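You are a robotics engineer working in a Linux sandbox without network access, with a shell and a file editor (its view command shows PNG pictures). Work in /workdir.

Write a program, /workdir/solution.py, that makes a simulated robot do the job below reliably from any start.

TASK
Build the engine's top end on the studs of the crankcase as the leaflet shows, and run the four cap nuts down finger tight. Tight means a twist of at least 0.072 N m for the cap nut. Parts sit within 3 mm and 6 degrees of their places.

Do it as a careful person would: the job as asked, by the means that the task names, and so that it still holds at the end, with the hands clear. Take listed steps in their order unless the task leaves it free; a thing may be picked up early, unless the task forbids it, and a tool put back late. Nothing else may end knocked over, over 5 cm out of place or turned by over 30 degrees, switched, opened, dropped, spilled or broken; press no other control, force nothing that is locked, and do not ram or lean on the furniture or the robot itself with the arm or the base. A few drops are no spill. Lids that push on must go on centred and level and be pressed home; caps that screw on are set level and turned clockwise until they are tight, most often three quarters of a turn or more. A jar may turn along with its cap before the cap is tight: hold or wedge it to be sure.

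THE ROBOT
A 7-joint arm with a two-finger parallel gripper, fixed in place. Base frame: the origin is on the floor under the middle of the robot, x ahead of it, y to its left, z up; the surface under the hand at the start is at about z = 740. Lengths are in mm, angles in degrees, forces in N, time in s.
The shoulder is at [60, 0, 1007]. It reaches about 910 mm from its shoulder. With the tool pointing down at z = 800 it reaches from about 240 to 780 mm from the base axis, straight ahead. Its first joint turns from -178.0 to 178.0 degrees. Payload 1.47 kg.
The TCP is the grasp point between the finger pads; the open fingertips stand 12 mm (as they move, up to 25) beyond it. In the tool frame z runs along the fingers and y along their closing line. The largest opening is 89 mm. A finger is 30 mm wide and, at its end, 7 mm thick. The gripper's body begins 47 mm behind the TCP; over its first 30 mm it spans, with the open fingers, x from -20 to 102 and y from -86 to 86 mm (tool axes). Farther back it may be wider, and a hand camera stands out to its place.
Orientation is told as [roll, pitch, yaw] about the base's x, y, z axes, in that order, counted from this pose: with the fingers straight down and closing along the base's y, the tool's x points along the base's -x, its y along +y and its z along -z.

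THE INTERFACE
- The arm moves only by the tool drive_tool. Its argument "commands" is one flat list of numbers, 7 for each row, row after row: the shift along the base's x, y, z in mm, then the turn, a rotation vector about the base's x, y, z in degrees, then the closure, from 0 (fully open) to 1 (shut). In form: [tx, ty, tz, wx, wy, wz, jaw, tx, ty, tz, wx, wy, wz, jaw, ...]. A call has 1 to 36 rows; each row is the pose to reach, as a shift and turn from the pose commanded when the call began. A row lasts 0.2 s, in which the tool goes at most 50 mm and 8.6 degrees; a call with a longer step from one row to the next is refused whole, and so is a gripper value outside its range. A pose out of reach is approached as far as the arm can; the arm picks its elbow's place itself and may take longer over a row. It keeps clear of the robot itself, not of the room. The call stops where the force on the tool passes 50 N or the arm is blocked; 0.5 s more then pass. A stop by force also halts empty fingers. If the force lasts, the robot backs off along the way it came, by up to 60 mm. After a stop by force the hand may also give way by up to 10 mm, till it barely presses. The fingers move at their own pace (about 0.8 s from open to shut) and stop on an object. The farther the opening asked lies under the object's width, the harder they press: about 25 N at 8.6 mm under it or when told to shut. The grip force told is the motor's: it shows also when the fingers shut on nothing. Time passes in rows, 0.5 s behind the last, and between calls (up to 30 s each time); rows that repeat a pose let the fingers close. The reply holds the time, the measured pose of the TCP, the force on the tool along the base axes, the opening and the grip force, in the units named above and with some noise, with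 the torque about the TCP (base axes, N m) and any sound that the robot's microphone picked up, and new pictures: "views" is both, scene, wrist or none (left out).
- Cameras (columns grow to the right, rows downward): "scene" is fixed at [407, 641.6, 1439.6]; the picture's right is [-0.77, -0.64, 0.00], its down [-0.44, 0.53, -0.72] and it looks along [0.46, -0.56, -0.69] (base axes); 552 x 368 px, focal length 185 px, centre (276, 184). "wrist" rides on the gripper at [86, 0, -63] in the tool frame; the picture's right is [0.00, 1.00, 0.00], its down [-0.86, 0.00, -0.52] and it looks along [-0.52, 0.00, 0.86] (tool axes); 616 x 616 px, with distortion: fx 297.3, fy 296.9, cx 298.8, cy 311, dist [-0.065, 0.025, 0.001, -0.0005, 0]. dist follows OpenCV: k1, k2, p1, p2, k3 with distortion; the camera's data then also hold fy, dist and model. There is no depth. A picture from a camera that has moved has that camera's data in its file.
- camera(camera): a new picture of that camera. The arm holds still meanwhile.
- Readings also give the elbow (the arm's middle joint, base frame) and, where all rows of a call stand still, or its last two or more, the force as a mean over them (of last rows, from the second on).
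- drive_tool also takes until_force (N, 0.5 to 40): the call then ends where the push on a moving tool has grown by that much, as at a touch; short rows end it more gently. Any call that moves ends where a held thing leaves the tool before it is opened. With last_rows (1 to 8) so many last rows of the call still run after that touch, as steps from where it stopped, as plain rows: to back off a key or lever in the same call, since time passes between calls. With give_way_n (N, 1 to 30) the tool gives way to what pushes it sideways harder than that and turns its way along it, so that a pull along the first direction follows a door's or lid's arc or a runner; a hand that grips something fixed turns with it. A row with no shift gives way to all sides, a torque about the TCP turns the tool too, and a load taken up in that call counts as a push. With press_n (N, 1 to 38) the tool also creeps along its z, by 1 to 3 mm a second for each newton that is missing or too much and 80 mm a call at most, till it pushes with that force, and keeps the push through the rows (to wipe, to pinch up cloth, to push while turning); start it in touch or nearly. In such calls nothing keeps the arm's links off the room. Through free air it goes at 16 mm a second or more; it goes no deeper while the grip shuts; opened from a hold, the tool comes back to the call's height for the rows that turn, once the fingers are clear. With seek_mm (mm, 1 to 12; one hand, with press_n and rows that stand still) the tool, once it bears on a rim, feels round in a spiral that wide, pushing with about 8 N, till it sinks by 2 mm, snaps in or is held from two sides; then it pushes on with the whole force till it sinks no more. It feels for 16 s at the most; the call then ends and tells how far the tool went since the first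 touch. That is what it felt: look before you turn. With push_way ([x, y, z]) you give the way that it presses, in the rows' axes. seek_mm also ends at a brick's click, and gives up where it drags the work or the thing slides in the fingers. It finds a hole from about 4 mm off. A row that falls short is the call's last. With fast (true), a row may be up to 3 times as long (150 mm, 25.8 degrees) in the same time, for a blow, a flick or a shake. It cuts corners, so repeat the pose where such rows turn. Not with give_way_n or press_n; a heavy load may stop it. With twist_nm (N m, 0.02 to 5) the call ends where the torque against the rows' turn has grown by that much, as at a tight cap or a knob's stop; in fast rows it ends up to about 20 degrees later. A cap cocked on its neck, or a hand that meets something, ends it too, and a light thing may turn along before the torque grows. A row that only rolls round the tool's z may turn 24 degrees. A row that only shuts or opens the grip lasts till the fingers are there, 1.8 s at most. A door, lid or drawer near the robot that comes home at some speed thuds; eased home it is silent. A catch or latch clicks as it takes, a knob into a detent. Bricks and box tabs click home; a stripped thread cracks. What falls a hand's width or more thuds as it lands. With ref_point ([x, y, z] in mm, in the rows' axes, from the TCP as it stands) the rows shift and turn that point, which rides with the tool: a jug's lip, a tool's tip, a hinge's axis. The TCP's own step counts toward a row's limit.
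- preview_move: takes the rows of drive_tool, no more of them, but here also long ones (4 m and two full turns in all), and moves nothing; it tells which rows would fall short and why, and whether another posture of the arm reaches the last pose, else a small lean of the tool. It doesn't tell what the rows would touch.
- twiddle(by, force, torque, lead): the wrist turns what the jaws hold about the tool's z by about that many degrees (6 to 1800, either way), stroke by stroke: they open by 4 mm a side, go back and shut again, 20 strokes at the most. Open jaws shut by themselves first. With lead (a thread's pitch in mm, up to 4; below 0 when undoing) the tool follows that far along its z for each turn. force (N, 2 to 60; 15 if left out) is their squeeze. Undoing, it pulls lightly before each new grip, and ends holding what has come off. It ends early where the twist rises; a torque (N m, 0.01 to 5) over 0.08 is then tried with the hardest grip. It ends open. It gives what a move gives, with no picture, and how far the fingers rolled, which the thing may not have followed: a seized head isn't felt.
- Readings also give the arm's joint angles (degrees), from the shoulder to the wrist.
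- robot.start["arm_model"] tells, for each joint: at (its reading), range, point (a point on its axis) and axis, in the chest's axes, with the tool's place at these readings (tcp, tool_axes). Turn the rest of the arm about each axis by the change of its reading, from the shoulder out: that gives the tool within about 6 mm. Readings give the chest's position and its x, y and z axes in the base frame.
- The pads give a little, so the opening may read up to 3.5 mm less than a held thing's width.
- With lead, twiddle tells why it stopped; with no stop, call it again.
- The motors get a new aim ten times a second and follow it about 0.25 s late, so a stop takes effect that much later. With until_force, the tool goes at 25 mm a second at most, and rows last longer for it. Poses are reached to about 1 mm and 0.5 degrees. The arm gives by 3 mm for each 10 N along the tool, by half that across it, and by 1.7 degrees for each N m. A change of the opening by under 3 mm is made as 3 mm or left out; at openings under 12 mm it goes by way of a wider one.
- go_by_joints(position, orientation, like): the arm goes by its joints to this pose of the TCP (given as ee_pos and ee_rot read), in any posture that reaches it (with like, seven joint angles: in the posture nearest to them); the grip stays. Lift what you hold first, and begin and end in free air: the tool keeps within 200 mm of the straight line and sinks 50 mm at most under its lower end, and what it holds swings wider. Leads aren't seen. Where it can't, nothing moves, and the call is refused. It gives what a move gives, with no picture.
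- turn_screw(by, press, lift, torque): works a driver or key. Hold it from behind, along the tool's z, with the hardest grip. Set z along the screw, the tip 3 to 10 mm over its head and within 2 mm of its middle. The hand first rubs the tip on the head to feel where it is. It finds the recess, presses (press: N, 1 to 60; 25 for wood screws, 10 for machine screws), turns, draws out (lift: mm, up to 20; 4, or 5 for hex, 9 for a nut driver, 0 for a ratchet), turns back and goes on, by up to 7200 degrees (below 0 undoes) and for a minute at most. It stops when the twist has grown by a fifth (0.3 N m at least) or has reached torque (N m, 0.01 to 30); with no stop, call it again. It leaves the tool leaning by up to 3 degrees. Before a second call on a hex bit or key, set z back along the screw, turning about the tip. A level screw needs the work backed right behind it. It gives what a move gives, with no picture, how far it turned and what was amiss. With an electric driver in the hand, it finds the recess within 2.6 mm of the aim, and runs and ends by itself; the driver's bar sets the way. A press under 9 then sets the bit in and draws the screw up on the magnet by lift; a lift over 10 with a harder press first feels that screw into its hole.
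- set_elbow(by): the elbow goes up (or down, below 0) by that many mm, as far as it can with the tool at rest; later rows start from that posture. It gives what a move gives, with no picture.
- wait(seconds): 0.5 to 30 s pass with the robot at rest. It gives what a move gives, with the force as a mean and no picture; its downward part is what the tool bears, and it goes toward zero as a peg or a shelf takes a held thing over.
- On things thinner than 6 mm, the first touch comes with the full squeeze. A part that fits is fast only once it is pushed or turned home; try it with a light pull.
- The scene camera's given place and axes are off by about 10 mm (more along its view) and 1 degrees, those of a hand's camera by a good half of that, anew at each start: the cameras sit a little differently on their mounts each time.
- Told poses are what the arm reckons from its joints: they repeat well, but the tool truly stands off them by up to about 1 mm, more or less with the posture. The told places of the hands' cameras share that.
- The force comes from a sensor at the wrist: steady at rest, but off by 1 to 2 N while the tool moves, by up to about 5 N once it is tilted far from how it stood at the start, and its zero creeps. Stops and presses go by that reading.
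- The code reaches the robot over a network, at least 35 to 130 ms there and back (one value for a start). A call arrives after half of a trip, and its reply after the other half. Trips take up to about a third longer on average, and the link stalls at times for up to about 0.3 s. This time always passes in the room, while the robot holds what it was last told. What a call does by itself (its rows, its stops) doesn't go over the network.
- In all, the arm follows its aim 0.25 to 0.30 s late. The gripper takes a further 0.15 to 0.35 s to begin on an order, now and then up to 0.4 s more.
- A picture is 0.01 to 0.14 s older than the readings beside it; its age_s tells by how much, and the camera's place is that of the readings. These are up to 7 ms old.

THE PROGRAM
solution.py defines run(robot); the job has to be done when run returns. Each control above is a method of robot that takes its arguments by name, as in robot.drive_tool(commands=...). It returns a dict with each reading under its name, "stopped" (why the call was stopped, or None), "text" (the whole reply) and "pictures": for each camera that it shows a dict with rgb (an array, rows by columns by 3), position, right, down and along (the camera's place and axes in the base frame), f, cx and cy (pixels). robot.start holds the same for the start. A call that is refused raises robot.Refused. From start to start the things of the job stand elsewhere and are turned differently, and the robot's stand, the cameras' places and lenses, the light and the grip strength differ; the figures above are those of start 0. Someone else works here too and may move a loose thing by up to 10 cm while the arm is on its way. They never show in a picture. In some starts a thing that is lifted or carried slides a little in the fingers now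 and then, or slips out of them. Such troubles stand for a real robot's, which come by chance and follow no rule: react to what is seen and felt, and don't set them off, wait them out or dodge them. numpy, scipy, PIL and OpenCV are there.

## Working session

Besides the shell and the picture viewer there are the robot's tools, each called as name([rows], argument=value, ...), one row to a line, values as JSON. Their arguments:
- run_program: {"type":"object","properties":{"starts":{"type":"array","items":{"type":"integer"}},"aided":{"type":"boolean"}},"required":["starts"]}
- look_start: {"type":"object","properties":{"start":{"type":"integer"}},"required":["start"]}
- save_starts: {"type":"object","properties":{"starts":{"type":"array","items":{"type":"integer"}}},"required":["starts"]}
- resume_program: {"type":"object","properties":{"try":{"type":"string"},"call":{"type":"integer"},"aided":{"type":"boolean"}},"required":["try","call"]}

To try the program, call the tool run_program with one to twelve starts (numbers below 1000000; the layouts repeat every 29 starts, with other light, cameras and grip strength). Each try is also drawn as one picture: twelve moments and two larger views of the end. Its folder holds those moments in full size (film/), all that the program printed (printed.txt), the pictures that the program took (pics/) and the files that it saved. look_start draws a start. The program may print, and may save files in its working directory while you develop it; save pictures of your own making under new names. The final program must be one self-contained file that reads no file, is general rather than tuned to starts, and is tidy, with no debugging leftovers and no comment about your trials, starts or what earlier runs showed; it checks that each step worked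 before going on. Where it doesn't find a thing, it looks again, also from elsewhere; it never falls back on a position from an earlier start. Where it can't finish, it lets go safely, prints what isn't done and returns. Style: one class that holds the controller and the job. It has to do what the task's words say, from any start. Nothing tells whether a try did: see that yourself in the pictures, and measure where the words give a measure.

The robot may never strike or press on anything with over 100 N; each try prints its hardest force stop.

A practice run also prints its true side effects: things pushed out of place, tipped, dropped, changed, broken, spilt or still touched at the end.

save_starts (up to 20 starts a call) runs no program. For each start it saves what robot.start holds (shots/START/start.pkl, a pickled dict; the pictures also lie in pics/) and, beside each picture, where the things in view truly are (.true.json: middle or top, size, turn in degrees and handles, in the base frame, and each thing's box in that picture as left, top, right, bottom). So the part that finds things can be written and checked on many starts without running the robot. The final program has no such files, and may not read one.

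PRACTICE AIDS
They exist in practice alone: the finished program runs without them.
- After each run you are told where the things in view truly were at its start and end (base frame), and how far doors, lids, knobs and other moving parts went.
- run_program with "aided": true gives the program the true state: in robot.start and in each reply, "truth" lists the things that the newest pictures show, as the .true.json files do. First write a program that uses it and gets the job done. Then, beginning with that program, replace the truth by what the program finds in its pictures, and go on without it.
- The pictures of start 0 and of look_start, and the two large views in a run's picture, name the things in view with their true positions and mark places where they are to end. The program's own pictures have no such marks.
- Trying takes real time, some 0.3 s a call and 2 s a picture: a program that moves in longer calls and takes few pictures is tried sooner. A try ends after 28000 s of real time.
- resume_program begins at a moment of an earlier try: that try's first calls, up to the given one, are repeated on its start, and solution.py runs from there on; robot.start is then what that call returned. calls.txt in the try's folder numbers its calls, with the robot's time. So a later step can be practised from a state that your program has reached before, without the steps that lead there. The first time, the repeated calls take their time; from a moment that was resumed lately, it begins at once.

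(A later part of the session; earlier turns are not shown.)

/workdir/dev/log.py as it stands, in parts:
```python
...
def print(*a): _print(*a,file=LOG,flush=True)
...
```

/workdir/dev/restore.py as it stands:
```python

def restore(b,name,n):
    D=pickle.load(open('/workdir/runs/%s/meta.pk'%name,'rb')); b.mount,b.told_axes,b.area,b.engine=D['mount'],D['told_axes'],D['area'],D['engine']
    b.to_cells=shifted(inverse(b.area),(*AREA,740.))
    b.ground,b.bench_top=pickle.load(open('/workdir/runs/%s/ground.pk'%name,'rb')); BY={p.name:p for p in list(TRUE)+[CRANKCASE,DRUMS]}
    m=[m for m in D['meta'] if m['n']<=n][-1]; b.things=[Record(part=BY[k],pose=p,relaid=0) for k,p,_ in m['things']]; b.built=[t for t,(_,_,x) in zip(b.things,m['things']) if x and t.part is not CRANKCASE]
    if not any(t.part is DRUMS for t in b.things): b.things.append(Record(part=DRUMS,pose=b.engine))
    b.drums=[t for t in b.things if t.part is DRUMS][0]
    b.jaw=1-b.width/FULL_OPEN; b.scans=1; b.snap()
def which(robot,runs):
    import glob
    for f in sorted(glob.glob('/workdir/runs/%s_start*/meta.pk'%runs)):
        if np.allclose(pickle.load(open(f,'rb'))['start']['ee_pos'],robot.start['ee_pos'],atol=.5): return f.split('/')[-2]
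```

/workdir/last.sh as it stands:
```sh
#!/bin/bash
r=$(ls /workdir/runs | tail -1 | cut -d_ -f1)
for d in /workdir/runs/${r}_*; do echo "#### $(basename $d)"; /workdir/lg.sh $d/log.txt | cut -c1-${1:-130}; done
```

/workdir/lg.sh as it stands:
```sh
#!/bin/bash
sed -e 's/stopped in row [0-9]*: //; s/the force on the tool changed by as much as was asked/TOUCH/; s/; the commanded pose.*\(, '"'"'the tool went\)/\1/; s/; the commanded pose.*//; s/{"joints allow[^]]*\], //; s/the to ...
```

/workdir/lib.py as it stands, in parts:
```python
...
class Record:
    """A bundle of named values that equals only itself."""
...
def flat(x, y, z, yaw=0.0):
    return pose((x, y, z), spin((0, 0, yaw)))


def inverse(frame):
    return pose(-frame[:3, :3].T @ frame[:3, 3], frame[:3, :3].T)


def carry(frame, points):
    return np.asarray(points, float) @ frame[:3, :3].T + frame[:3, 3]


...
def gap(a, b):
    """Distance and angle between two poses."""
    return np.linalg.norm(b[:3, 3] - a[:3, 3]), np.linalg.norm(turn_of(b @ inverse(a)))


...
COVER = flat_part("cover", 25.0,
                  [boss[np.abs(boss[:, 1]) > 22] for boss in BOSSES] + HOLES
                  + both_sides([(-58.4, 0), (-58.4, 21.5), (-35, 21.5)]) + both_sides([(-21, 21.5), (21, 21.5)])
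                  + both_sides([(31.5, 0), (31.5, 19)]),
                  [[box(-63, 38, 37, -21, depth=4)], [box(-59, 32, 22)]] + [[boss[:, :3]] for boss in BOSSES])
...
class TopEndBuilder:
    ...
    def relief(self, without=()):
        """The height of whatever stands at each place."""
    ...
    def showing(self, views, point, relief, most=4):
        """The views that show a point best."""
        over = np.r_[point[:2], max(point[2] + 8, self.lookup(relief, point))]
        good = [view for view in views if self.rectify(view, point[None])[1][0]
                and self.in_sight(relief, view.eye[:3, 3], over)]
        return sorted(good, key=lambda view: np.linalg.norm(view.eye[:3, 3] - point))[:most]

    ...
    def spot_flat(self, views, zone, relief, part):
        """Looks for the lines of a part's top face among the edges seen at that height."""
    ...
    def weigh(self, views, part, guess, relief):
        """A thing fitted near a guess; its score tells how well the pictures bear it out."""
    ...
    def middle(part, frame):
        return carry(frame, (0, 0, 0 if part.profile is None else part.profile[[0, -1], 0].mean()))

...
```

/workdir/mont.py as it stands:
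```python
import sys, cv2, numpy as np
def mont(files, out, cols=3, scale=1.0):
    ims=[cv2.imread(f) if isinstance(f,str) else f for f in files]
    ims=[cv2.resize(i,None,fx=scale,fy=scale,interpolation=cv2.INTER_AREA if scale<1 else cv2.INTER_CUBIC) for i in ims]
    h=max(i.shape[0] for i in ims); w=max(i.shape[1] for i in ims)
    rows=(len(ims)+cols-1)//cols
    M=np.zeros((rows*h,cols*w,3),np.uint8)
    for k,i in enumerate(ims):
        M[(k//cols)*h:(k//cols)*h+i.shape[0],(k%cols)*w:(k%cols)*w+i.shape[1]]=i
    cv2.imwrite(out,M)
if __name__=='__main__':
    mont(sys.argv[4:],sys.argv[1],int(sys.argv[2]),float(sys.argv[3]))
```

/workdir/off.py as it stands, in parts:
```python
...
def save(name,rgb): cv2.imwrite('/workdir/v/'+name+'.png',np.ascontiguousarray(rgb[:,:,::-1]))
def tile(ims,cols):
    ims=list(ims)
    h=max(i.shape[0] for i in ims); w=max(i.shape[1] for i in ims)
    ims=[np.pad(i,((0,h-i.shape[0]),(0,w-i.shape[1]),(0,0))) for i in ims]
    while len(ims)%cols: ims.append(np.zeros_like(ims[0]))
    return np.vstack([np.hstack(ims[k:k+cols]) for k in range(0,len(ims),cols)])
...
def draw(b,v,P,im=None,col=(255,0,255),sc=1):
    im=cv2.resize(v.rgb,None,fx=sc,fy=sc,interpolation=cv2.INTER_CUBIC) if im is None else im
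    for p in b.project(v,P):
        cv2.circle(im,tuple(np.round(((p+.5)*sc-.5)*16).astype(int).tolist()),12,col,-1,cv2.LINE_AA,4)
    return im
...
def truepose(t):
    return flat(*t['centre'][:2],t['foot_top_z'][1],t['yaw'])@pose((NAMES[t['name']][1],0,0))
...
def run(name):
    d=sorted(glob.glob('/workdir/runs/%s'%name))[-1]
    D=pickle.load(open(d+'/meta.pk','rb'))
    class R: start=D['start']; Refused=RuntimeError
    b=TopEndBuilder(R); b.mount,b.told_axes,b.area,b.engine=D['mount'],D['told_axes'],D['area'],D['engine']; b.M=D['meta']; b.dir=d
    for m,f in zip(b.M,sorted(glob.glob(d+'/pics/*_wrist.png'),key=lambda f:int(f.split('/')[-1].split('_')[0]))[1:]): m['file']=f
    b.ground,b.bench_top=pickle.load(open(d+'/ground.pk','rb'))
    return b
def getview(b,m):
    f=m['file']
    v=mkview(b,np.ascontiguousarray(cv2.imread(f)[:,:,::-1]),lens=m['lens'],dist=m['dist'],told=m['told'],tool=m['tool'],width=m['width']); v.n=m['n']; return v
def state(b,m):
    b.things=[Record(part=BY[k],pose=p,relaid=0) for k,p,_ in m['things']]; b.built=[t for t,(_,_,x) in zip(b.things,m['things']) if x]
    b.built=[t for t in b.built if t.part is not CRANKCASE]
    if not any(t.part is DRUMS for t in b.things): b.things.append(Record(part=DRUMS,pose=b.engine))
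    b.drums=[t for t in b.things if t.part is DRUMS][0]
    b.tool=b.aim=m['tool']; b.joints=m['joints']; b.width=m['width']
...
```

```bash
cd /workdir; ./last.sh
```

```text
#### 035_start1
033_start1
   1 shut in cap nut [60, -49, 8] r470
  19   locate cap nut [60, -50, 8] r470 moved 0.6 e [ 0.5  0.7 -0.5] tilt 0/0
  19   take cap nut lean 6 roll 0 open 20 cost 14.9 PARK TUCKED
  34   confirm 0.73 [0.5 0.5 0. ] e [ 0.5  0.7 -0.5] tilt 0/0
  45   held w11.6
  63   parked cap nut [172, -28, 0] r547
  63 shut in dowel [-49, -78, 0] r404
  87   locate dowel [-49, -78, 0] r404 moved 0.5 e [-0.3  1.1  0. ] tilt 0/0
  87   take dowel lean 12 roll 0 open 23 cost 13.1 PARK 
 110   confirm 0.77 [0.2 0.1 0.1] e [-0.3  1.1  0. ] tilt 0/0
 122   held w10.0
 146   parked dowel [-152, 88, 0] r556
#### 035_start12
033_start12
   2 shut in cover [147, 174, 25] r790
  30   locate cover [146, 173, 25] r789 moved 0.8 e [ 0.6  0.1 -0.9] tilt 0/0 yaw 0.4
  30   DRAG cover [146, 173, 25] r789 [-84.6  30.8   0. ] [0.7 0. ]
      #20 drive z792.5 F[-0.8, -2.4, 2.4] w0.0 TOUCH
  61   rubbed z 792.5 -> 767.7 [ 3.  -4.4  8.9]
  78   locate cover [64, 155, 25] r727 moved 23.4 e [57.1 -1.8 -0.4] tilt 0/0 yaw -0.3
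#### 035_start18
033_start18
```

```bash
cd /workdir; cat runs/035_start12/moves.txt | sed -n 17,34p | cut -c1-260; cat src/50_finding.py
```

```text
17 go_by_joints 0 {'position': [824.6895792858642, 86.98055859939176, 872.8593012227151], 'orientation': [1.2722218725854067e-14, 45.0, 119.99999999999997], 'like': [17.96258374845042, 69.60487644764396, -0.062215752170047545, 34.87088138934446, -46.8302789726
18 drive_tool 3 {'until_force': 7} t 50.4 [824.5, 86.7, 797.0] [-0.1, 45.1, 119.7] F [-0.5, -3.1, 1.2] w 0.0 21.7 q [18.8, 76.6, -3.9, 33.9, -44.7, 66.4, 96.0]
19 drive_tool 1 {} t 52.0 [824.4, 87.0, 797.7] [-0.1, 45.1, 119.8] F [-0.42, -3.09, 1.23] w 0.0 22.8 q [18.8, 76.5, -3.9, 34.0, -44.7, 66.4, 95.9]
20 drive_tool 7 {'until_force': 2} t 54.0 [824.9, 87.4, 792.5] [0.0, 45.1, 119.8] F [-0.8, -2.4, 2.4] w 0.0 22.2 q [18.8, 78.1, -4.0, 31.9, -44.4, 66.8, 95.6]
t: 54.0
ee_pos: [824.9, 87.4, 792.5]
ee_rot: [0.0, 45.1, 119.8]
wrist_force: [-0.8, -2.4, 2.4]
ft_torque: [0.4, 0.03, 0.17]
gripper_width: 0.0
gripper_force: 22.2
joint angles: [18.8, 78.1, -4.0, 31.9, -44.4, 66.8, 95.6]
elbow: [343.1, 92.1, 1015.9]
joints allow a turn about the tool's z of: [80.0, -270.0]
chest position: [0.0, 0.1, 1007.0]
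chest axes: [[1.0, 0.0, 0.0], [0.0, 1.0, 0.0], [0.0, 0.0, 1.0]]
stopped in row 7: the force on the tool changed by as much as was asked; the commanded pose now lies on the row's line, as far along as the tool got
21 drive_tool 34 {'press_n': 9, 'push_way': [0, 0, -1]} t 61.4 [744.2, 116.2, 767.7] [-0.8, 45.7, 119.2] F [3.0, -4.4, 8.9] w 0.0 23.2 q [25.5, 57.2, -6.6, 72.9, -50.8, 55.2, 114.9]

    # ------------------------------------------------------------------ finding things

    def showing(self, views, point, relief, most=4):
        """The views that show a point best."""
        over = np.r_[point[:2], max(point[2] + 8, self.lookup(relief, point))]
        good = [view for view in views if self.rectify(view, point[None])[1][0]
                and self.in_sight(relief, view.eye[:3, 3], over)]
        return sorted(good, key=lambda view: np.linalg.norm(view.eye[:3, 3] - point))[:most]

    def zone_grid(self, zone, level, step):
        return self.lattice(shifted(zone.frame, level * UP), *zone.half, step)

    def blend_views(self, views, grid, relief, measure):
        """The mean of a measure of the views' shades over a grid; the steeper a view, the more it counts."""
        total, count, coarse = 0, 1e-3, grid[::4, ::4]
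        for view in views:
            shades, seen = self.rectify(view, grid)
            eye = view.eye[:3, 3]
            weight = unit(eye - coarse)[..., 2] ** 6 * (0.02 + self.in_sight(relief, eye, coarse))
            weight = cv2.resize(weight, seen.shape[::-1]) * cv2.erode(seen.astype(np.uint8), disc(3))
            total, count = total + weight * measure(shades), count + weight
        return total / count

    def spot_flat(self, views, zone, relief, part):
        """Looks for the lines of a part's top face among the edges seen at that height."""
        def directions(image):
            doubled = np.sum((cv2.Sobel(image, -1, 1, 0) + 1j * cv2.Sobel(image, -1, 0, 1)) ** 2, -1)
            return doubled / (np.abs(doubled) + 8)

        grid = self.zone_grid(zone, part.height + (RACK.height if part.tint else 0), 2)
        field = self.blend_views(views, grid, relief, directions)
        field = cv2.GaussianBlur(field.real, (0, 0), 0.7) + 1j * cv2.GaussianBlur(field.imag, (0, 0), 0.7)
        size = [fft.next_fast_len(length + 80) for length in field.shape]
        spectrum = fft.fft2(field.astype(np.complex64), size)
        points, tangents = part.lines[:, 0] + 1j * part.lines[:, 1], part.lines[:, 3] + 1j * part.lines[:, 4]
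        best, yaws = np.zeros(field.shape), np.zeros(field.shape)
        for yaw in np.arange(0, 360, 240 / np.abs(points).max()):
            turn = np.exp(1j * np.radians(yaw))
            pattern, cells = np.zeros(size, np.complex64), np.round(points * turn / 2)
            np.add.at(pattern, (cells.imag.astype(int), cells.real.astype(int)), -(tangents * turn) ** 2 / len(points))
            score = fft.ifft2(spectrum * fft.fft2(pattern).conj()).real[:len(field), :field.shape[1]]
            yaws[score > best] = yaw
            best = np.maximum(best, score)
        return [(best[top], pose(grid[top], zone.frame[:3, :3]) @ flat(0, 0, 0, yaws[top]))
                for top in peaks(best, 8, 0.08)[:5]]

    def spot_patches(self, views, zone, relief, part):
        """Looks for small patches of a part's metal; the guesses have it on its side."""
        guesses = []
        for level in (7, 19) if part is NUT else (5, 15):
            grid = self.zone_grid(zone, level, 2)
            metal = self.blend_views(views, grid, relief, METALS[part]) * self.open_to(part, relief, grid)
            score = cv2.GaussianBlur(metal, (0, 0), 1.5) - 2 * cv2.GaussianBlur(metal, (0, 0), 7)
            guesses += [(score[top], pose(grid[top], ON_ITS_SIDE) @ pose(-part.height / 2 * UP))
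                        for top in peaks(score, 5, 0.1)]
        return guesses

    def open_to(self, part, relief, points):
        """Where metal that is seen may be the part's: many of the known things are as grey as a dowel."""
        return (part is NUT) | (self.lookup(relief, points) < points[..., 2] - 1.3)

    def spot_bores(self, views, zone, relief, part):
        """Looks for a bright rim round a dark bore, a dowel's height over whatever can bear it."""
        def rims(shades):
            light = light_of(shades)
            around = np.sort([np.roll(light, step, (0, 1)) for step in np.int32(ring(0, 0, 4.2)[::2, :2].round())], 0)
            return np.clip(around[1] - cv2.blur(light, (3, 3)), 0, 0.6)

        guesses = []
        for level in (0, 8, 12.5):
            grid = self.zone_grid(zone, level + part.height, 1)
            bears = np.abs(self.lookup(relief, grid) - self.bench - level) < 3
            score = self.blend_views(views, grid, relief, rims) * cv2.dilate(bears.astype(np.uint8), disc(2))
            guesses += [(score[top], pose(grid[top] - part.height * UP)) for top in peaks(score, 6, 0.06)]
        return guesses

    def spot_bands(self, views, zone, relief, part):
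        """Looks for the camshaft's four bright bands and its black sprocket."""
        spots = [[(x, y, 0) for x in part.profile[:, 0].reshape(-1, 2).mean(1)] for y in (-5, 0, 5)]
        guesses = []
        for level in (23, 33):
            grid = self.zone_grid(zone, level, 1.5)
            light = cv2.blur(self.blend_views(views, grid, relief, light_of), (2, 2))
            best, yaws = np.zeros(light.shape), np.zeros(light.shape)
            for yaw in range(0, 360, 6):
                steps = np.int32(np.round(carry(flat(0, 0, 0, yaw), spots) / 1.5))
                score = self.banding(np.mean([[np.roll(light, -step[1::-1], (0, 1)) for step in row]
                                              for row in steps], 0))
                yaws[score > best] = yaw
                best = np.maximum(best, score)
            best *= self.lookup(relief, grid) < self.bench + 20
            guesses += [(best[top], pose(grid[top] - 8 * UP, zone.frame[:3, :3] @ spin((0, 0, yaws[top])) @ ON_ITS_SIDE))
                        for top in peaks(best, 8, 0.05)]
        return guesses

    @staticmethod
    def banding(levels):
        """How much the camshaft's bands stand out, from the light on each of its nine sections."""
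        bands, gaps = levels[2::2], levels[1::2]
        steps = np.minimum(bands - gaps, np.concatenate([bands[:-1] - gaps[1:], bands[-1:] - gaps[-1:]]))
        return np.minimum(0.5 * (bands.min(0) - levels[0]), steps.min(0) + steps.mean(0))

    def light(self, view, points):
        return light_of(self.rectify(view, points)[0])

    def contrast(self, views, part, frame):
        """How clearly a dowel's bore or the camshaft's bands show."""
        def light(view, points):
            return self.light(view, carry(frame, points))

        results = []
        for view in views:
            eye = carry(inverse(frame), view.eye[:3, 3])
            if part is DOWEL:
                rim, bore = (light(view, ring(0, 0, radius, DOWEL.height * (eye[2] > 0))[:, :3]) for radius in (4.2, 1))
                results.append(0.5 * (np.percentile(rim, 25) - bore.mean()))
            else:
                z, radius = part.profile.reshape(-1, 2, 2).mean(1).T
                levels = np.array([light(view, np.c_[np.outer(radius, bearing(heading(eye) + turn)[:2]), z])
                                   for turn in range(-50, 51, 20)])
                results.append(self.banding(np.r_[np.sort(levels[:, 0])[1], levels[:, 1:].mean(0)]))
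        return np.percentile(results, 70)

    def gasket_tint(self, views, frame):
        """The colour of a gasket's two long sides."""
        spots = carry(frame, [(x, y, 0) for x in range(-14, 15, 4) for y in (-33, 33)])
        samples = [tint_of(shades)[seen] for shades, seen in (self.rectify(view, spots) for view in views)]
        return np.median(np.vstack(samples + [np.zeros((1, 2))]), 0)

    def weigh(self, views, part, guess, relief):
        """A thing fitted near a guess; its score tells how well the pictures bear it out."""
        if part is NUT or part is DOWEL and abs(guess[2, 2]) < 0.7:
            return self.weigh_patch(views, part, guess, relief)
        if part is DOWEL:
            frame, score = self.fit_part(views, part, guess, (2, 2, 0.7, 2, 2, 2), (3, 2, 2))
        else:
            slack = (3, 3, 4, 8, 8, 4) if part is CAMSHAFT else (3, 3, 1.5, 1, 1, 4)
            frame, score = self.fit_part(views, part, guess, slack)
        if part.tint and np.linalg.norm(self.gasket_tint(views, frame) - part.tint) > 0.25:
            score = 0.0
        if part.profile is not None:
            score *= np.clip(self.contrast(views, part, frame) / 0.25, 0, 1)
        return Record(part=part, pose=frame, score=score, relaid=0)

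    def weigh_patch(self, views, part, guess, relief):
        """Tries the ways a small part can rest round the guess's middle against its metal in the pictures."""
        middle = self.middle(part, guess)
        overlap = self.metal_overlap(views, part, middle, relief)
        supports = self.lookup(relief, middle + ring(0, 0, 4)[:, :3])

        def placed(tilt, values):
            return pose(middle + values[:3], spin((0, 0, 8 * values[3])) @ spin((0, tilt, 0))) @ pose(-part.height / 2 * UP)

        def tried(tilt, values, steps):
            def rate(trial):
                frame = placed(tilt, trial)
                return overlap(frame) - 0.012 * np.abs(carry(frame, bulk(part))[:, 2].min() - supports).min()

            return *climb(rate, values, np.eye(4)[:4 if tilt % 180 else 3], steps), tilt

        lying, *standing = (NUT_LYING, 0, 180) if part is NUT else (90,)
        centred = tried(0, np.zeros(4), (3, 1.5))[1]
        turned = max((tried(lying, centred + (0, 0, 0, yaw / 8), (1,)) for yaw in range(0, 360, 45)), key=first)[1]
        starts = [(lying, turned)] + [(tilt, centred) for tilt in standing]
        score, values, tilt = max((tried(*start, (1, 0.5, 0.5, 0.25)) for start in starts), key=first)
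        if part is DOWEL:
            score -= 0.3 if self.lookup(relief, middle + values[:3]) < middle[2] + values[2] - 2 else 1
        return Record(part=part, pose=placed(tilt, values), score=score, relaid=0)

    def metal_overlap(self, views, part, middle, relief):
        """A function that tells how well a part at a pose covers the metal that is seen at it and close round it."""
        cloud = bulk(part)
        pieces = [cloud[cloud[:, 2] < 2], cloud[np.hypot(cloud[:, 0], cloud[:, 1]) < 7]]
        patches = []
        for view in views:
            centre = self.project(view, middle)
            step = view.lens[0, 0] / carry(inverse(view.eye), middle)[2] / 2
            pixels = centre + step * np.moveaxis(np.mgrid[-36:37, -36:37][::-1], 0, -1)
            rays = self.sight_lines(view, pixels).reshape(*pixels.shape[:2], 3) @ view.eye[:3, :3].T
            points = view.eye[:3, 3] + rays * (middle[2] - view.eye[2, 3]) / rays[..., 2:]
            metal = METALS[part](self.shades(view, pixels)) * self.open_to(part, relief, points)
            seen = self.unhidden(view, pixels) & (part is NUT or self.in_sight(relief, view.eye[:3, 3], points))
            patches.append((view, centre, step, metal, seen))

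        def overlap(frame):
            shared, either = 0, 1e-6
            for view, centre, step, metal, seen in patches:
                shape = np.zeros(metal.shape, np.uint8)
                for piece in pieces:
                    pixels = (self.project(view, carry(frame, piece)) - centre) / step + 36
                    cv2.fillConvexPoly(shape, cv2.convexHull(np.int32(16 * pixels + 0.5)), 255, cv2.LINE_AA, 4)
                near = seen * np.minimum(cv2.blur(shape, (29, 29)) / 40, 1)
                shared += np.sum(near * np.minimum(shape / 255, metal))
                either += np.sum(near * np.maximum(shape / 255, metal))
            return shared / either

        return overlap

    def find_fitted(self, views, part, seat):
        """The score and pose of a part that is on its seat or has stuck over it."""
        entry = self.entry_height(part, seat)
        if part is NUT:
            nut = self.weigh_patch(views, part, seat, np.full_like(self.ground, seat[2, 3]))
            return nut.score, nut.pose
        if part is DOWEL:
            frames = [shifted(seat, lift * UP) for lift in range(-2, 12)]
            return max(((self.rim_glint(views, frame), frame) for frame in frames), key=first)
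        lifts = (0, 6, 12) if part is CAMSHAFT else np.arange(0, entry, 7)
        fits = [self.fit_part(views, part, shifted(seat, lift * UP), (2, 2, 4, 5, 5, 3)) for lift in lifts]
        return max(((share, frame) for frame, share in fits), key=first)

    def rim_glint(self, views, frame):
        """How clearly the bright rim of a dowel shows round a stud."""
        results = []
        for view in views:
            side = heading(carry(inverse(frame), view.eye[:3, 3]))
            arc = np.array([bearing(side + turn) for turn in range(-100, 101, 20)])
            rim, wall, stud = (self.light(view, carry(frame, radius * arc + (DOWEL.height + z) * UP))
                               for radius, z in ((4.3, -1), (5, -4.5), (3, 2.5)))
            results.append(10 * np.clip(rim - np.maximum(wall, stud), -0.1, 0.3).mean())
        return np.mean(results)

    def detect(self, views, part, zone, count=1, anew=None):
        """Up to `count` things of a kind in a zone, besides the known ones; one of those may be sought anew."""
        relief, found = self.relief([anew]), []
        spotters = {NUT: [self.spot_patches], DOWEL: [self.spot_bores, self.spot_patches], CAMSHAFT: [self.spot_bands]}
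        guesses = [sorted(spot(views, zone, relief, part), key=first, reverse=True)[:14]
                   for spot in spotters.get(part, [self.spot_flat])]
        for promise, guess in itertools.chain(*guesses):
            near = self.showing(views, self.middle(part, guess), relief)
            if len(near) > 1:
                thing = self.weigh(near, part, guess, relief)
                doubts = sum(np.linalg.norm(place - self.middle(part, thing.pose)) < 10 for place in self.vacant)
                found.append((thing.score + promise / 2 - 0.3 * doubts, thing))
        chosen = []
        for _, thing in sorted(found, key=first, reverse=True):
            others = [self.middle(part, other.pose) for other in chosen + self.things
                      if other.part is part and other is not anew]
            apart = all(np.linalg.norm((self.middle(part, thing.pose) - other)[:2]) > 11 for other in others)
            if apart and thing.score > part.least:
                chosen.append(thing)
        return chosen[:count]

    @staticmethod
    def middle(part, frame):
        return carry(frame, (0, 0, 0 if part.profile is None else part.profile[[0, -1], 0].mean()))
```

View /workdir/runs/035_start12/film.png

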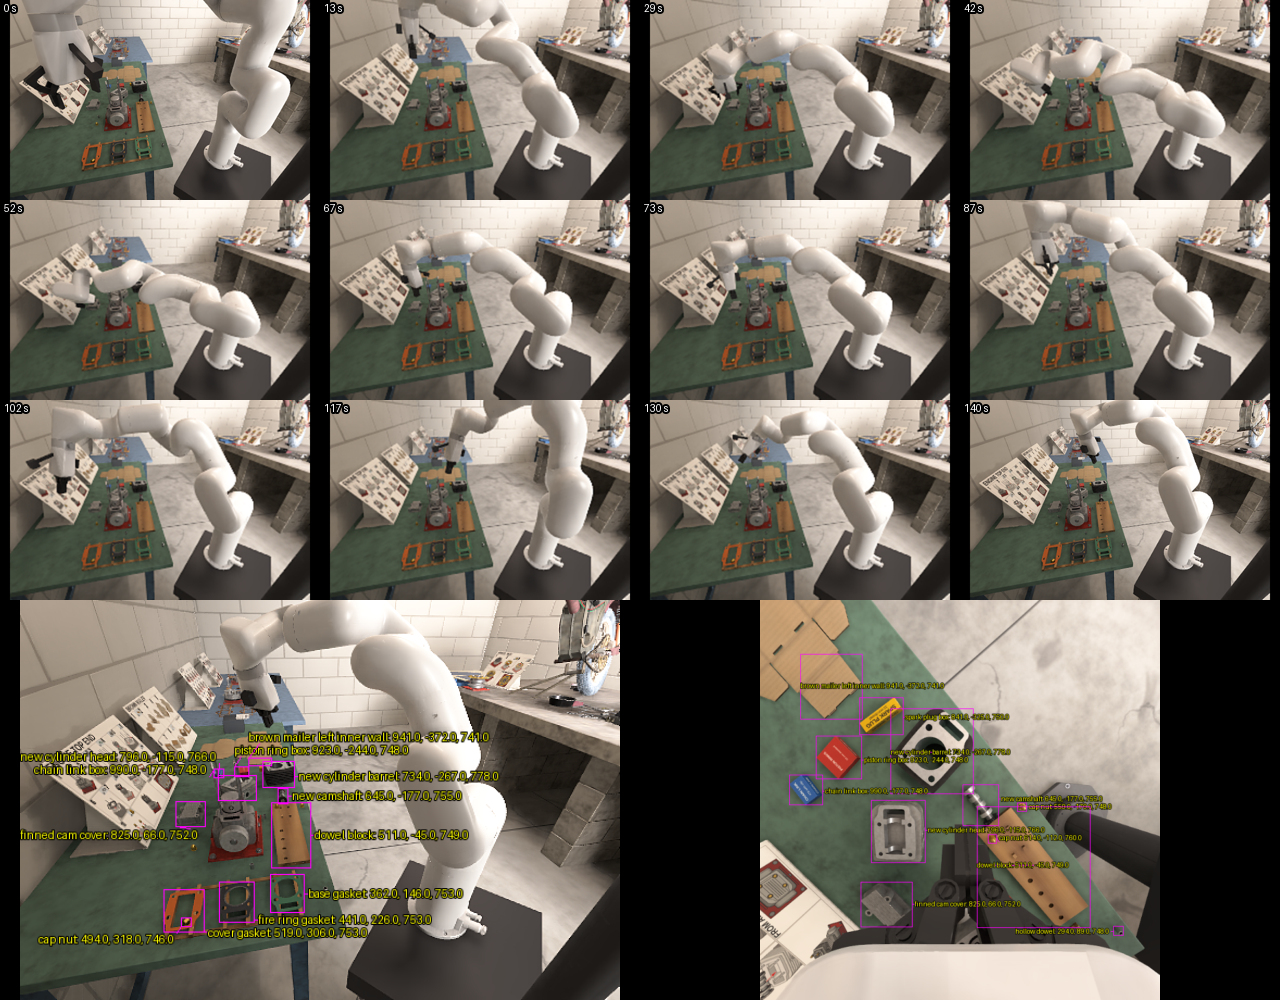

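```bash
cd /workdir; cat src/30_camera.py src/40_edges.py src/45_relief.py
```

```text
    # ------------------------------------------------------------------ the hand camera

    def snap(self):
        """A picture from the hand, at rest."""
        picture = self.pause(views="wrist")["pictures"]["wrist"]
        told = np.array([picture["right"], picture["down"], picture["along"]]).T
        told = Rotation.from_matrix(told).as_matrix()
        if self.mount is None:
            self.mount = pose(told.T @ (picture["position"] - self.tool[:3, 3]))
            self.told_axes = self.tool[:3, :3].T @ told
        lens = np.array([[picture["f"], 0, picture["cx"]], [0, picture["fy"], picture["cy"]], [0, 0, 1]])
        return self.develop(self.expose(picture["rgb"], lens=lens, dist=np.array(picture["dist"], float),
                                        told=pose(self.tool[:3, 3], told), tool=self.tool.copy(), width=self.width))

    @staticmethod
    def expose(rgb, **values):
        shades = cv2.GaussianBlur(np.sqrt(np.float32(rgb) + 4), (0, 0), 0.7)
        return Record(grey=cv2.cvtColor(np.ascontiguousarray(rgb), cv2.COLOR_RGB2GRAY),
                      shades=np.uint16(SHADE_STEPS * shades), **values)

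    def develop(self, view):
        """Sets the camera's true pose, and the mask of what the hand doesn't hide."""
        view.eye = view.told @ self.mount
        view.clear = np.ones_like(view.grey)
        weights = np.linspace(0, 1, 6)[:, None, None, None]
        for piece in hand_pieces(view.width)[:9]:
            points = (weights * piece[:, None] + (1 - weights) * piece[None]).reshape(-1, 3)
            local = carry(inverse(view.eye) @ view.tool, points)
            ahead = np.hypot(local[:, 0], local[:, 1]) < 2.2 * local[:, 2]
            if ahead.sum() > 2:
                pixels = self.project(view, carry(view.tool, points[ahead]))
                cv2.fillConvexPoly(view.clear, cv2.convexHull(np.round(pixels).astype(np.int32)), 0)
        view.clear[[0, -1]] = view.clear[:, [0, -1]] = 0
        view.clear = cv2.erode(view.clear, np.ones((5, 5), np.uint8))
        return view

    @staticmethod
    def project(view, points):
        local = carry(inverse(view.eye), points)
        depth = np.maximum(local[..., 2], 0.3 * np.hypot(local[..., 0], local[..., 1]) + 1e-6)
        x, y = local[..., 0] / depth, local[..., 1] / depth
        k1, k2, p1, p2, k3 = view.dist
        r = x * x + y * y
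        gain = 1 + r * (k1 + r * (k2 + r * k3))
        u = x * gain + 2 * p1 * x * y + p2 * (r + 2 * x * x)
        v = y * gain + 2 * p2 * x * y + p1 * (r + 2 * y * y)
        return np.stack([u * view.lens[0, 0] + view.lens[0, 2], v * view.lens[1, 1] + view.lens[1, 2]], -1)

    @staticmethod
    def sight_lines(view, pixels):
        """Directions in the camera's frame, with a depth of one."""
        pixels = np.asarray(pixels, float).reshape(-1, 1, 2)
        plane = cv2.undistortPointsIter(pixels, view.lens, view.dist, None, None, (3, 20, 1e-8))[:, 0]
        return np.c_[plane, np.ones(len(plane))]

    @staticmethod
    def sample(image, pixels, mode=cv2.INTER_LINEAR):
        flat_pixels = np.asarray(pixels, np.float32).reshape(-1, 2)
        count = len(flat_pixels)
        padded = np.resize(flat_pixels, (count // 512 + 1, 512, 2))
        values = cv2.remap(image, padded, None, mode, borderMode=cv2.BORDER_REPLICATE)
        return values.reshape(-1, *image.shape[2:])[:count].reshape(*np.shape(pixels)[:-1], *image.shape[2:])

    @staticmethod
    def lattice(frame, half_x, half_y, step):
        """Points of a level grid round a frame's origin: rows along y, columns along x."""
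        x, y = np.meshgrid(np.arange(-half_x, half_x + step / 2, step), np.arange(-half_y, half_y + step / 2, step))
        return carry(frame, np.stack([x, y, np.zeros_like(x)], -1))

    def shades(self, view, pixels):
        return self.sample(view.shades, pixels) / SHADE_STEPS

    def unhidden(self, view, pixels):
        return self.sample(view.clear, pixels, cv2.INTER_NEAREST) > 0

    def rectify(self, view, points):
        """The picture's shades at the points, and where it shows them."""
        pixels = self.project(view, points)
        return self.shades(view, pixels), self.unhidden(view, pixels)

    def calibrate(self, views):
        """Finds how the camera truly sits on the hand from features that the pictures share."""
        sift, matcher = cv2.SIFT_create(1500, contrastThreshold=0.015, enable_precise_upscale=True), cv2.BFMatcher()
        features = []
        for view in views:
            mask = cv2.erode(view.clear, np.ones((51, 51), np.uint8))
            spots, marks = sift.detectAndCompute(view.grey, mask)
            features.append((self.sight_lines(view, [spot.pt for spot in spots]), marks))
        pairs, lines = [], []
        for i, j in itertools.combinations(range(len(views)), 2):
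            for best, second in matcher.knnMatch(features[i][1], features[j][1], k=2):
                if best.distance < 0.7 * second.distance:
                    pairs.append((i, j))
                    lines.append((features[i][0][best.queryIdx], features[j][0][best.trainIdx]))
        pairs, lines = np.array(pairs), unit(lines)
        told, mount = np.array([view.told for view in views]), self.mount

        def misses(change, chosen):
            eyes = (told @ mount @ pose(change[:3], spin(change[3:])))[pairs[chosen]]
            rays = np.einsum("nkij,nkj->nki", eyes[..., :3, :3], lines[chosen])
            base = eyes[:, 1, :3, 3] - eyes[:, 0, :3, 3]
            normals = np.cross(base[:, None], rays)
            return 300 * np.sum(rays[:, 0] * normals[:, 1], -1) / np.sqrt(np.sum(normals ** 2, (1, 2)) + 1e-6)

        change = np.zeros(6)
        for gate, scale in ((30, 4), (6, 1), (2, 0.4)):
            chosen = np.abs(misses(change, slice(None))) < gate
            change = least_squares(misses, change, args=(chosen,), loss="cauchy", f_scale=scale).x
        self.mount = mount @ pose(change[:3], spin(change[3:]))
        for view in views:
            self.develop(view)
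        return np.sum(np.abs(misses(change, slice(None))) < 1)

    def camera_pose(self, eye, side, tilt):
        """The tool pose that puts the camera at `eye`, looking away from `side`, `tilt` off the vertical."""
        rotation = attitude(side, tilt - CAMERA_PITCH)
        return pose(eye - rotation @ self.told_axes @ self.mount[:3, 3], rotation)

    # ------------------------------------------------------------------ fitting outlines to pictures

    def nearest_edges(self, view, points, tangents, reach):
        """For each outline point: the edge's pixel across the outline, its normal and its weight."""
        pixels = self.project(view, points)
        along = unit(self.project(view, points + 0.5 * tangents) - pixels)
        normals = along[:, ::-1] * (1, -1)
        offsets = np.arange(-reach - 1, reach + 1.1, 0.5)
        probes = pixels[:, None] + offsets[:, None] * normals[:, None]
        profile = sum(self.shades(view, probes + side * along[:, None]) for side in (-1, 0, 1)) / 3
        slope = np.linalg.norm(profile[:, 2:] - profile[:, :-2], axis=-1)
        before, here, after = slope[:, :-2], slope[:, 1:-1], slope[:, 2:]
        peaks = np.where((here >= before) & (here > after), here, 0)
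        best = np.argmax(peaks * np.exp(-(offsets[2:-2] / reach) ** 2), 1)
        before, here, after, peak = (a[np.arange(len(best)), best] for a in (before, here, after, peaks))
        found = offsets[2:-2][best] + 0.25 * (after - before) / np.maximum(2 * here - before - after, 1e-6) * (peak > 0)
        visible = self.unhidden(view, probes[:, [0, -1]]).all(1)
        weights = visible * peak ** 2 / (peak ** 2 + 0.15 ** 2)
        return pixels + found[:, None] * normals, normals, weights, visible

    def fit(self, views, outline, slack, reaches):
        """Adjusts values, from zero, until outline(values, view) lies on the pictures' edges.

        `slack` tells how far each value may be off. Returns the values and the
        share of the visible outline that lies on an edge.
        """
        slack = np.array(slack, float)
        values, share = np.zeros(len(slack)), 0.0
        for reach in reaches:
            rows, misses, weights, shown = [], [], [], 0
            for view in views:
                points, tangents = outline(values, view)
                targets, normals, weight, visible = self.nearest_edges(view, points, tangents, reach)
                pixels = self.project(view, points)
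                rows.append(np.stack([np.sum((self.project(view, outline(values + step, view)[0]) - pixels) * normals, 1)
                                      for step in 0.01 * np.diag(slack)], 1) / 0.01)
                misses.append(np.sum((targets - pixels) * normals, 1))
                weights.append(weight)
                shown += visible.sum()
            rows, misses, weights = np.vstack(rows), np.concatenate(misses), np.concatenate(weights)
            change = np.zeros(len(values))
            for scale in np.array([1, 0.6, 0.4, 0.25, 0.25, 0.25]) * reach:
                trust = weights / (1 + ((misses - rows @ change) / scale) ** 2) ** 2
                normal = rows.T @ (rows * trust[:, None]) + np.eye(len(values))
                change = np.linalg.solve(normal, rows.T @ (trust * misses) - values / slack)
            values = values + change * slack
            share = np.sum(weights * (np.abs(misses - rows @ change) < 1)) / max(shown, 20)
        return values, share

    @staticmethod
    def lines_of(part, eye):
        """Points and tangents of the lines that a part shows to an eye, all in the part's frame."""
        if part.profile is None:
            return part.lines
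        lines = [part.lines]
        for (z0, r0), (z1, r1) in zip(part.profile, part.profile[1:]):
            if z1 > z0:
                count = int((z1 - z0) / 1.2) + 1
                parts = (np.arange(count) + 0.5) / count
                z, radius, slope = z0 + parts * (z1 - z0), r0 + parts * (r1 - r0), (r1 - r0) / (z1 - z0)
                cosine = (radius + slope * (eye[2] - z)) / np.hypot(eye[0], eye[1])
                z, radius, cosine = (a[np.abs(cosine) < 1] for a in (z, radius, cosine))
                for side in (-1, 1):
                    angle = np.arctan2(eye[1], eye[0]) + side * np.arccos(cosine)
                    points = np.c_[radius * np.cos(angle), radius * np.sin(angle), z]
                    normals = np.c_[np.cos(angle), np.sin(angle), np.full(len(z), -slope)]
                    lines.append(np.c_[points, unit(np.cross(normals, eye - points))])
        lines = np.vstack(lines)
        probes = lines[:, None, :3] + np.arange(1.0, 30, 1.5)[:, None] * unit(eye - lines[:, :3])[:, None]
        inside = np.hypot(probes[..., 0], probes[..., 1]) + 0.1 < np.interp(probes[..., 2], *part.profile.T, 0, 0)
        return lines[~inside.any(1)]

    def fit_part(self, views, part, guess, slack, reaches=(8, 5, 3, 2, 2), axes=None):
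        """The part's pose near a guess, and the share of its outline that the pictures bear out.

        `slack` holds three shifts and three turns along `axes`, the base's if none are given.
        """
        axes = np.eye(3) if axes is None else axes[:3, :3]
        lines = {id(view): self.lines_of(part, carry(inverse(guess), view.eye[:3, 3])) for view in views}

        def placed(values):
            return pose(guess[:3, 3] + axes @ values[:3], spin(axes @ values[3:]) @ guess[:3, :3])

        def outline(values, view):
            frame, own = placed(values), lines[id(view)]
            return carry(frame, own[:, :3]), own[:, 3:] @ frame[:3, :3].T

        values, share = self.fit(views, outline, slack, reaches)
        return placed(values), share

    # ------------------------------------------------------------------ the relief of the bench

    def cells(self, points):
        """Column and row in the relief, which has a cell for each square millimetre."""
        return carry(self.to_cells, points)[..., :2]

    def lookup(self, relief, points):
        cells = np.clip(np.round(self.cells(points)).astype(int), 0, 2 * AREA)
        return relief[cells[..., 1], cells[..., 0]]

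    def headroom(self, relief, frame, points):
        """The least height over the relief of points that are given in a frame."""
        frame = np.float32(self.to_cells @ frame)
        column, row, z = frame[:3, :3] @ points.T + frame[:3, 3:]
        cells = cv2.remap(relief, column[None], row[None], cv2.INTER_NEAREST, borderMode=cv2.BORDER_REPLICATE)
        return float((z - cells[0]).min())

    def relief(self, without=()):
        """The height of whatever stands at each place."""
        heights = self.ground.copy()
        for thing in self.things:
            if thing in without:
                continue
            for solid in thing.part.solids:
                clouds = [carry(thing.pose, cloud) for cloud in solid]
                outlines = [cv2.convexHull(np.round(16 * self.cells(cloud)).astype(np.int32)) for cloud in clouds]
                left, low, width, height = np.array(cv2.boundingRect(outlines[0])) // 16 + (0, 0, 2, 2)
                patch = heights[max(low, 0):max(low + height, 0), max(left, 0):max(left + width, 0)]
                if patch.size:
                    outlines = [outline - 16 * np.int32([max(left, 0), max(low, 0)]) for outline in outlines]
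                    top = cv2.fillPoly(np.zeros_like(patch), outlines, clouds[0][:, 2].max(), shift=4)
                    np.maximum(patch, top, out=patch)
        return heights

    def in_sight(self, relief, eye, points):
        """Whether nothing in the relief stands between the eye and each point."""
        rays = points[..., None, :] + np.arange(12, 200, 8.0)[:, None] * unit(eye - points)[..., None, :]
        return np.all(self.lookup(relief, rays) < rays[..., 2], -1)

    def chart_clutter(self, views):
        """Enters all that is neither bare bench nor a known thing: the leaflets, far off, and low clutter."""
        grid = self.lattice(self.area, *AREA, 4)
        bare = np.zeros(grid.shape[:2], np.uint8)
        for view in views:
            shades, seen = self.rectify(view, grid)
            tint = tint_of(shades)
            bare += seen & (tint[..., 0] < 0.5 * tint[..., 1] - 0.13)
        bare = cv2.morphologyEx((bare > 1).astype(np.uint8), cv2.MORPH_OPEN, disc(1))
        wide = cv2.morphologyEx(bare, cv2.MORPH_OPEN, disc(3))
        top = cv2.fillConvexPoly(np.zeros_like(bare), cv2.convexHull(cv2.findNonZero(wide)), 1)
        self.ground[:] = self.bench
        known = cv2.dilate((self.lookup(self.relief(), grid) > self.bench).astype(np.uint8), disc(3))
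        clutter = cv2.morphologyEx(top * (1 - bare) * (1 - known), cv2.MORPH_OPEN, disc(2))
        far = cv2.morphologyEx((1 - bare) * (1 - known), cv2.MORPH_OPEN, disc(8))
        far[:(AREA[1] + 150) // 4] = 0
        slope = np.cumsum(np.maximum.accumulate(far, 0), 0) * 4 / np.tan(np.radians(LEAFLET_LEAN))
        heights = np.maximum(22.0 * clutter, np.minimum(slope, LEAFLET_HEIGHT))
        self.ground[:] = self.bench + cv2.resize(heights, self.ground.shape[::-1], interpolation=cv2.INTER_NEAREST)
        self.bench_top = cv2.resize(top, self.ground.shape[::-1], interpolation=cv2.INTER_NEAREST)

    def chart(self, without=()):
        """The relief, widened by each of the margins."""
        layers = [self.relief(without)]
        for growth in np.diff(MARGINS, prepend=0):
            layers.append(cv2.dilate(layers[-1], disc(growth)))
        return layers[1:]

    def close_chart(self, without):
        """A chart for going in by feel: its first layer lets the fingers brush what they pass."""
        relief = self.relief(without)
        return [cv2.erode(relief, disc(1)), relief] + self.chart(without)

    def leeway(self, chart, tool, width, level, joints=None, load=None):
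        """How far the hand could sink before it comes too near to anything; wider margins at a higher level."""
        fingers, body = hand_points(round(width))
        groups = [(tool, fingers, level, 0.5), (tool, body, level + 1, MARGINS[level + 1])]
        if load is not None:
            groups.append((tool, np.float32(load), level + 1, 0.0))
        if joints is not None:
            _, points, axes = self.forward(joints)
            hub = carry(tool, [(0, 0, z) for z in (-175, -210, -245, -280)])
            balls = np.vstack([hub, (hub[1] + points[5]) / 2, points[5] - FOREARM @ axes[4:6]])
            groups.append((pose(), np.float32(balls[:, None] + 42 * BOWL).reshape(-1, 3), max(level + 1, 2), 6.0))
        return min(self.headroom(chart[layer], frame, points) - under for frame, points, layer, under in groups)

    def drum_gap(self, points):
        """How near points come to the crankcase's round ends, which overhang its plate."""
        x, y, z = carry(inverse(self.engine), points).T
        return min(np.maximum(np.hypot(y, z - DRUM_AXIS) - radius, np.maximum(left - x, x - right)).min()
                   for left, right, radius in DRUM_SIZES)
```

```bash
cd /workdir; cat > /tmp/a.py <<'EOF'
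from off import *
b=run('035_start12')
print([(m['n'],m['tag']) for m in b.M])
M=[m for m in b.M if m['tag']=='locate'][-2:]
state(b,M[-1]); V=[getview(b,m) for m in M]
t=[t for t in b.things if t.part is COVER][0]
mid=b.middle(COVER,t.pose); zone=Record(frame=flat(*mid[:2],740),half=[88,88]); rel=b.relief([t])
tr=[x for x in M[-1]['truth'] if 'finned' in x['name']][0]; T=truepose(tr)
ims=[draw(b,v,carry(T,COVER.lines[:,:3])) for v in V]
for p,g in b.spot_flat(V,zone,rel,COVER):
    near=b.showing(V,b.middle(COVER,g),rel)
    w=b.weigh(V,COVER,g,rel); print(round(p,2),len(near),round(w.score,2),gap(w.pose,T))
print(b.weigh(V,COVER,T,rel).score, carry(inverse(zone.frame),T[:3,3]))
save('a',tile(ims,2))
EOF
python3 /tmp/a.py
```

```text
Traceback (most recent call last):
  File "/tmp/a.py", line 2, in <module>
    b=run('035_start12')
  File "/workdir/off.py", line 71, in run
    b.ground,b.bench_top=pickle.load(open(d+'/ground.pk','rb'))
                                     ~~~~^^^^^^^^^^^^^^^^^^^^^
FileNotFoundError: [Errno 2] No such file or directory: '/workdir/runs/035_start12/ground.pk'
```

```bash
cd /workdir; for n in 1 12 18; do cp runs/033_start$n/ground.pk runs/035_start$n/; done; sed -i "s#^    b.jaw=1-b.width#    pickle.dump((b.ground,b.bench_top),open('ground.pk','wb')); b.jaw=1-b.width#" dev/restore.py; python3 /tmp/a.py
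```

```text
[(1, ''), (2, ''), (7, 'locate'), (11, 'locate'), (25, 'locate'), (29, 'locate'), (32, 'scan'), (34, 'scan'), (37, 'scan'), (40, 'scan'), (42, 'scan'), (45, 'scan'), (49, 'scan'), (53, 'scan')]
0.47 1 0.88 (np.float64(0.9553491674842155), np.float64(0.282260541408782))
0.22 2 0.53 (np.float64(57.008257889300005), np.float64(0.571772056772684))
0.2 2 0.35 (np.float64(55.01568136781958), np.float64(90.25500711456358))
0.17 1 0.61 (np.float64(55.10684913529426), np.float64(179.71894559810806))
0.14 2 0.43 (np.float64(55.88599833623164), np.float64(91.6849606675457))
0.8778682727718827 [ 50.97 -21.34  25.  ]
```

View /workdir/v/a.png

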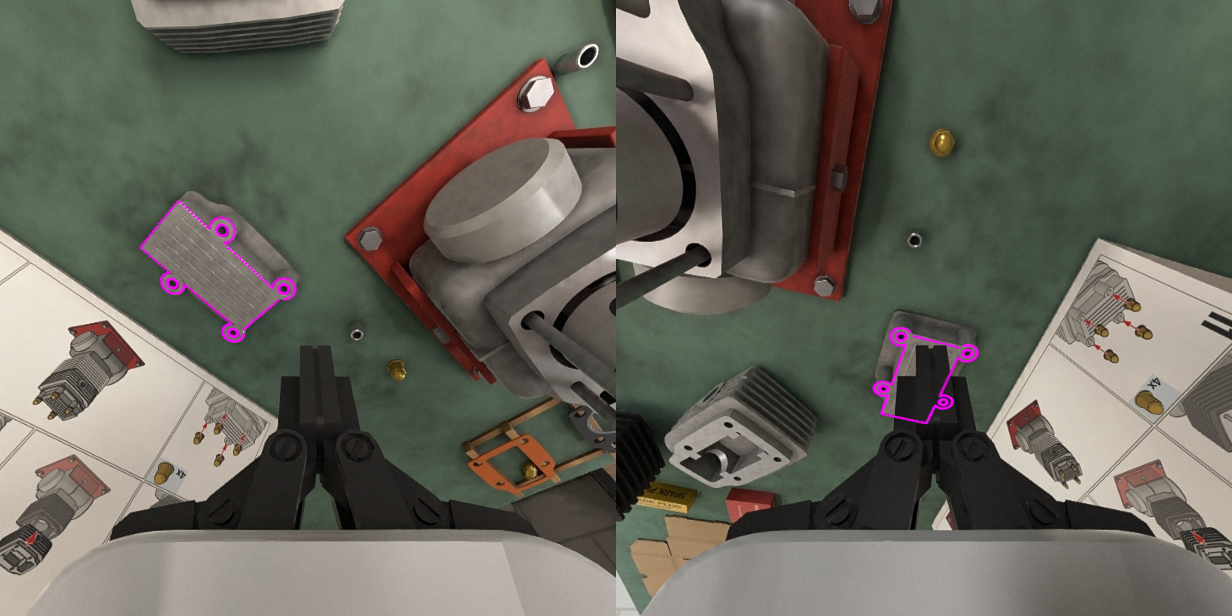

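```bash
cd /workdir; grep -h "stock" runs/033*/log.txt runs/028*/log.txt | tr ' ' '\n' | grep -E '^(bl|hd|cr|bt|ft)' | sort | awk '{k=substr($0,1,2); if(c[k]++<4) printf "%s ", $0} END{print ""}'; grep -h -B1 -E "sits (True|False)" runs/033*/log.txt | grep -A1 fitted | grep -B1 yaw | grep fitted | awk '{print $3}' | sort | head -20 | tr '\n' ' '; cat /tmp/ed.py; cat /tmp/feas.py | head -60
```

```text
bl0.53 bl0.55 bl0.55 bl0.56 bt0.80 bt0.81 bt0.81 bt0.81 cr0.81 cr0.81 cr0.83 cr0.83 ft0.77 ft0.77 ft0.78 ft0.78 hd0.79 hd0.81 hd0.81 hd0.81 
0.56 0.58 0.58 0.61 0.61 0.62 0.64 0.64 0.66 0.71 0.71 0.73 0.78 0.78 0.78 0.79 0.80 0.80 0.81 0.81 import re
def sub(f,a,b,n=1):
    s=open('/workdir/src/'+f).read()
    assert s.count(a)>=1,(f,a)
    assert n==0 or s.count(a)==n,(f,a,s.count(a))
    open('/workdir/src/'+f,'w').write(s.replace(a,b))
def between(f,a,b,new):
    s=open('/workdir/src/'+f).read(); i=s.index(a); j=s.index(b,i) if b else len(s)
    open('/workdir/src/'+f,'w').write(s[:i]+new+s[j:])
import sys; sys.path.insert(0,'/workdir'); sys.path.insert(0,'/tmp')
from off import *
np.set_printoptions(precision=1,suppress=True,linewidth=200)
P={p.name:p for p in list(PARTS.values())+[CRANKCASE]}
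def full(n):
    b=load(n); b.area=b.E
    T,b.ground,b.bench_top=pickle.load(open('/tmp/full%d.pk'%n,'rb'))
    b.things=[Record(part=P[k],pose=p,relaid=0) for k,p in T]; b.engine=b.things[0].pose; b.built=[]; b.drums=Record(part=DRUMS,pose=b.engine); b.things.append(b.drums)
    for t in b.things:
        if t.part is CAMSHAFT: t.pose[2,3]+=1.5
        if t.part is NUT:
            d,q=compare(b,t,b.TR)
            if q['tilt']<20: t.pose=pose(np.r_[q['centre'][:2],q['foot_top_z'][0]])
    return b
class Sim(TopEndBuilder):
    def locate(s,t): pass
    def recover(s): pass
    def survey(s): return True
    def free_hand(s): pass
    def take(s,t,g):
        lean,roll=np.degrees(np.arcsin(g.tool[2,:2])); s.g=g; s.t=t
        s.out+=' %s%.0f%s/%.1f'%(t.part.name[0]+t.part.name[-1],-lean+0,'r%.0f'%roll if abs(roll)>4 else '',g.cost)
    def put_on(s,seat): s.t.pose=seat; return True
    def examine(s,p,seat): return None
    def recheck_nuts(s): pass
    def install(s,p,seat):
        if not s.built: s.out+=' ||'
        super().install(p,seat)
    def put_down(b):
        t,g=b.t,b.g
        pl=b.parking(b.chart([t]),t.part,b.sites(t),g.grip,g.widths); t.relaid+=1; F=pl.rest
        if t.part in(NUT,DOWEL):
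            tl=angle_between(F[:3,2],UP); b.out+='P%.0f'%tl; z=carry(F,bulk(t.part))[:,2].min()
            F=pose(np.r_[F[:2,3],z]) if tl<40 else pose(np.r_[F[:2,3],z+7.6],spin(UP*heading(F[:3,2]))@spin((0,98,0)))
        else: b.out+='P'
        t.pose=F
    def drag(s,t):
        t0=time.time(); tool,shift=s.dragging(t); lean,roll=np.degrees(np.arcsin(tool[2,:2]))
        s.out+=' [DRAG %s %s by %s lean %.0f roll %.0f %.0fs]'%(t.part.name,carry(inverse(s.area),t.pose[:3,3]),s.area[:3,:3].T@shift,-lean,roll,time.time()-t0); t.pose=shifted(t.pose,shift)
        t.pose[2,3]+=s.lookup(s.relief([t]),t.pose[:3,3])-carry(t.pose,bulk(t.part))[:,2].min()
if __name__=='__main__':
  for n in map(int,sys.argv[1:]):
    b=full(n); b.__class__=Sim; b.out='%2d r%3.0f|'%(n,np.linalg.norm((b.engine[:3,3]-b.shoulder)[:2])); t0=time.time()
    import io
    with contextlib.redirect_stdout(io.StringIO()) as o: b.work()
    print(b.out,'%.0fs'%(time.time()-t0),o.getvalue().replace('The top end is built and its four cap nuts are tight.','').strip()[:300],flush=True)
```

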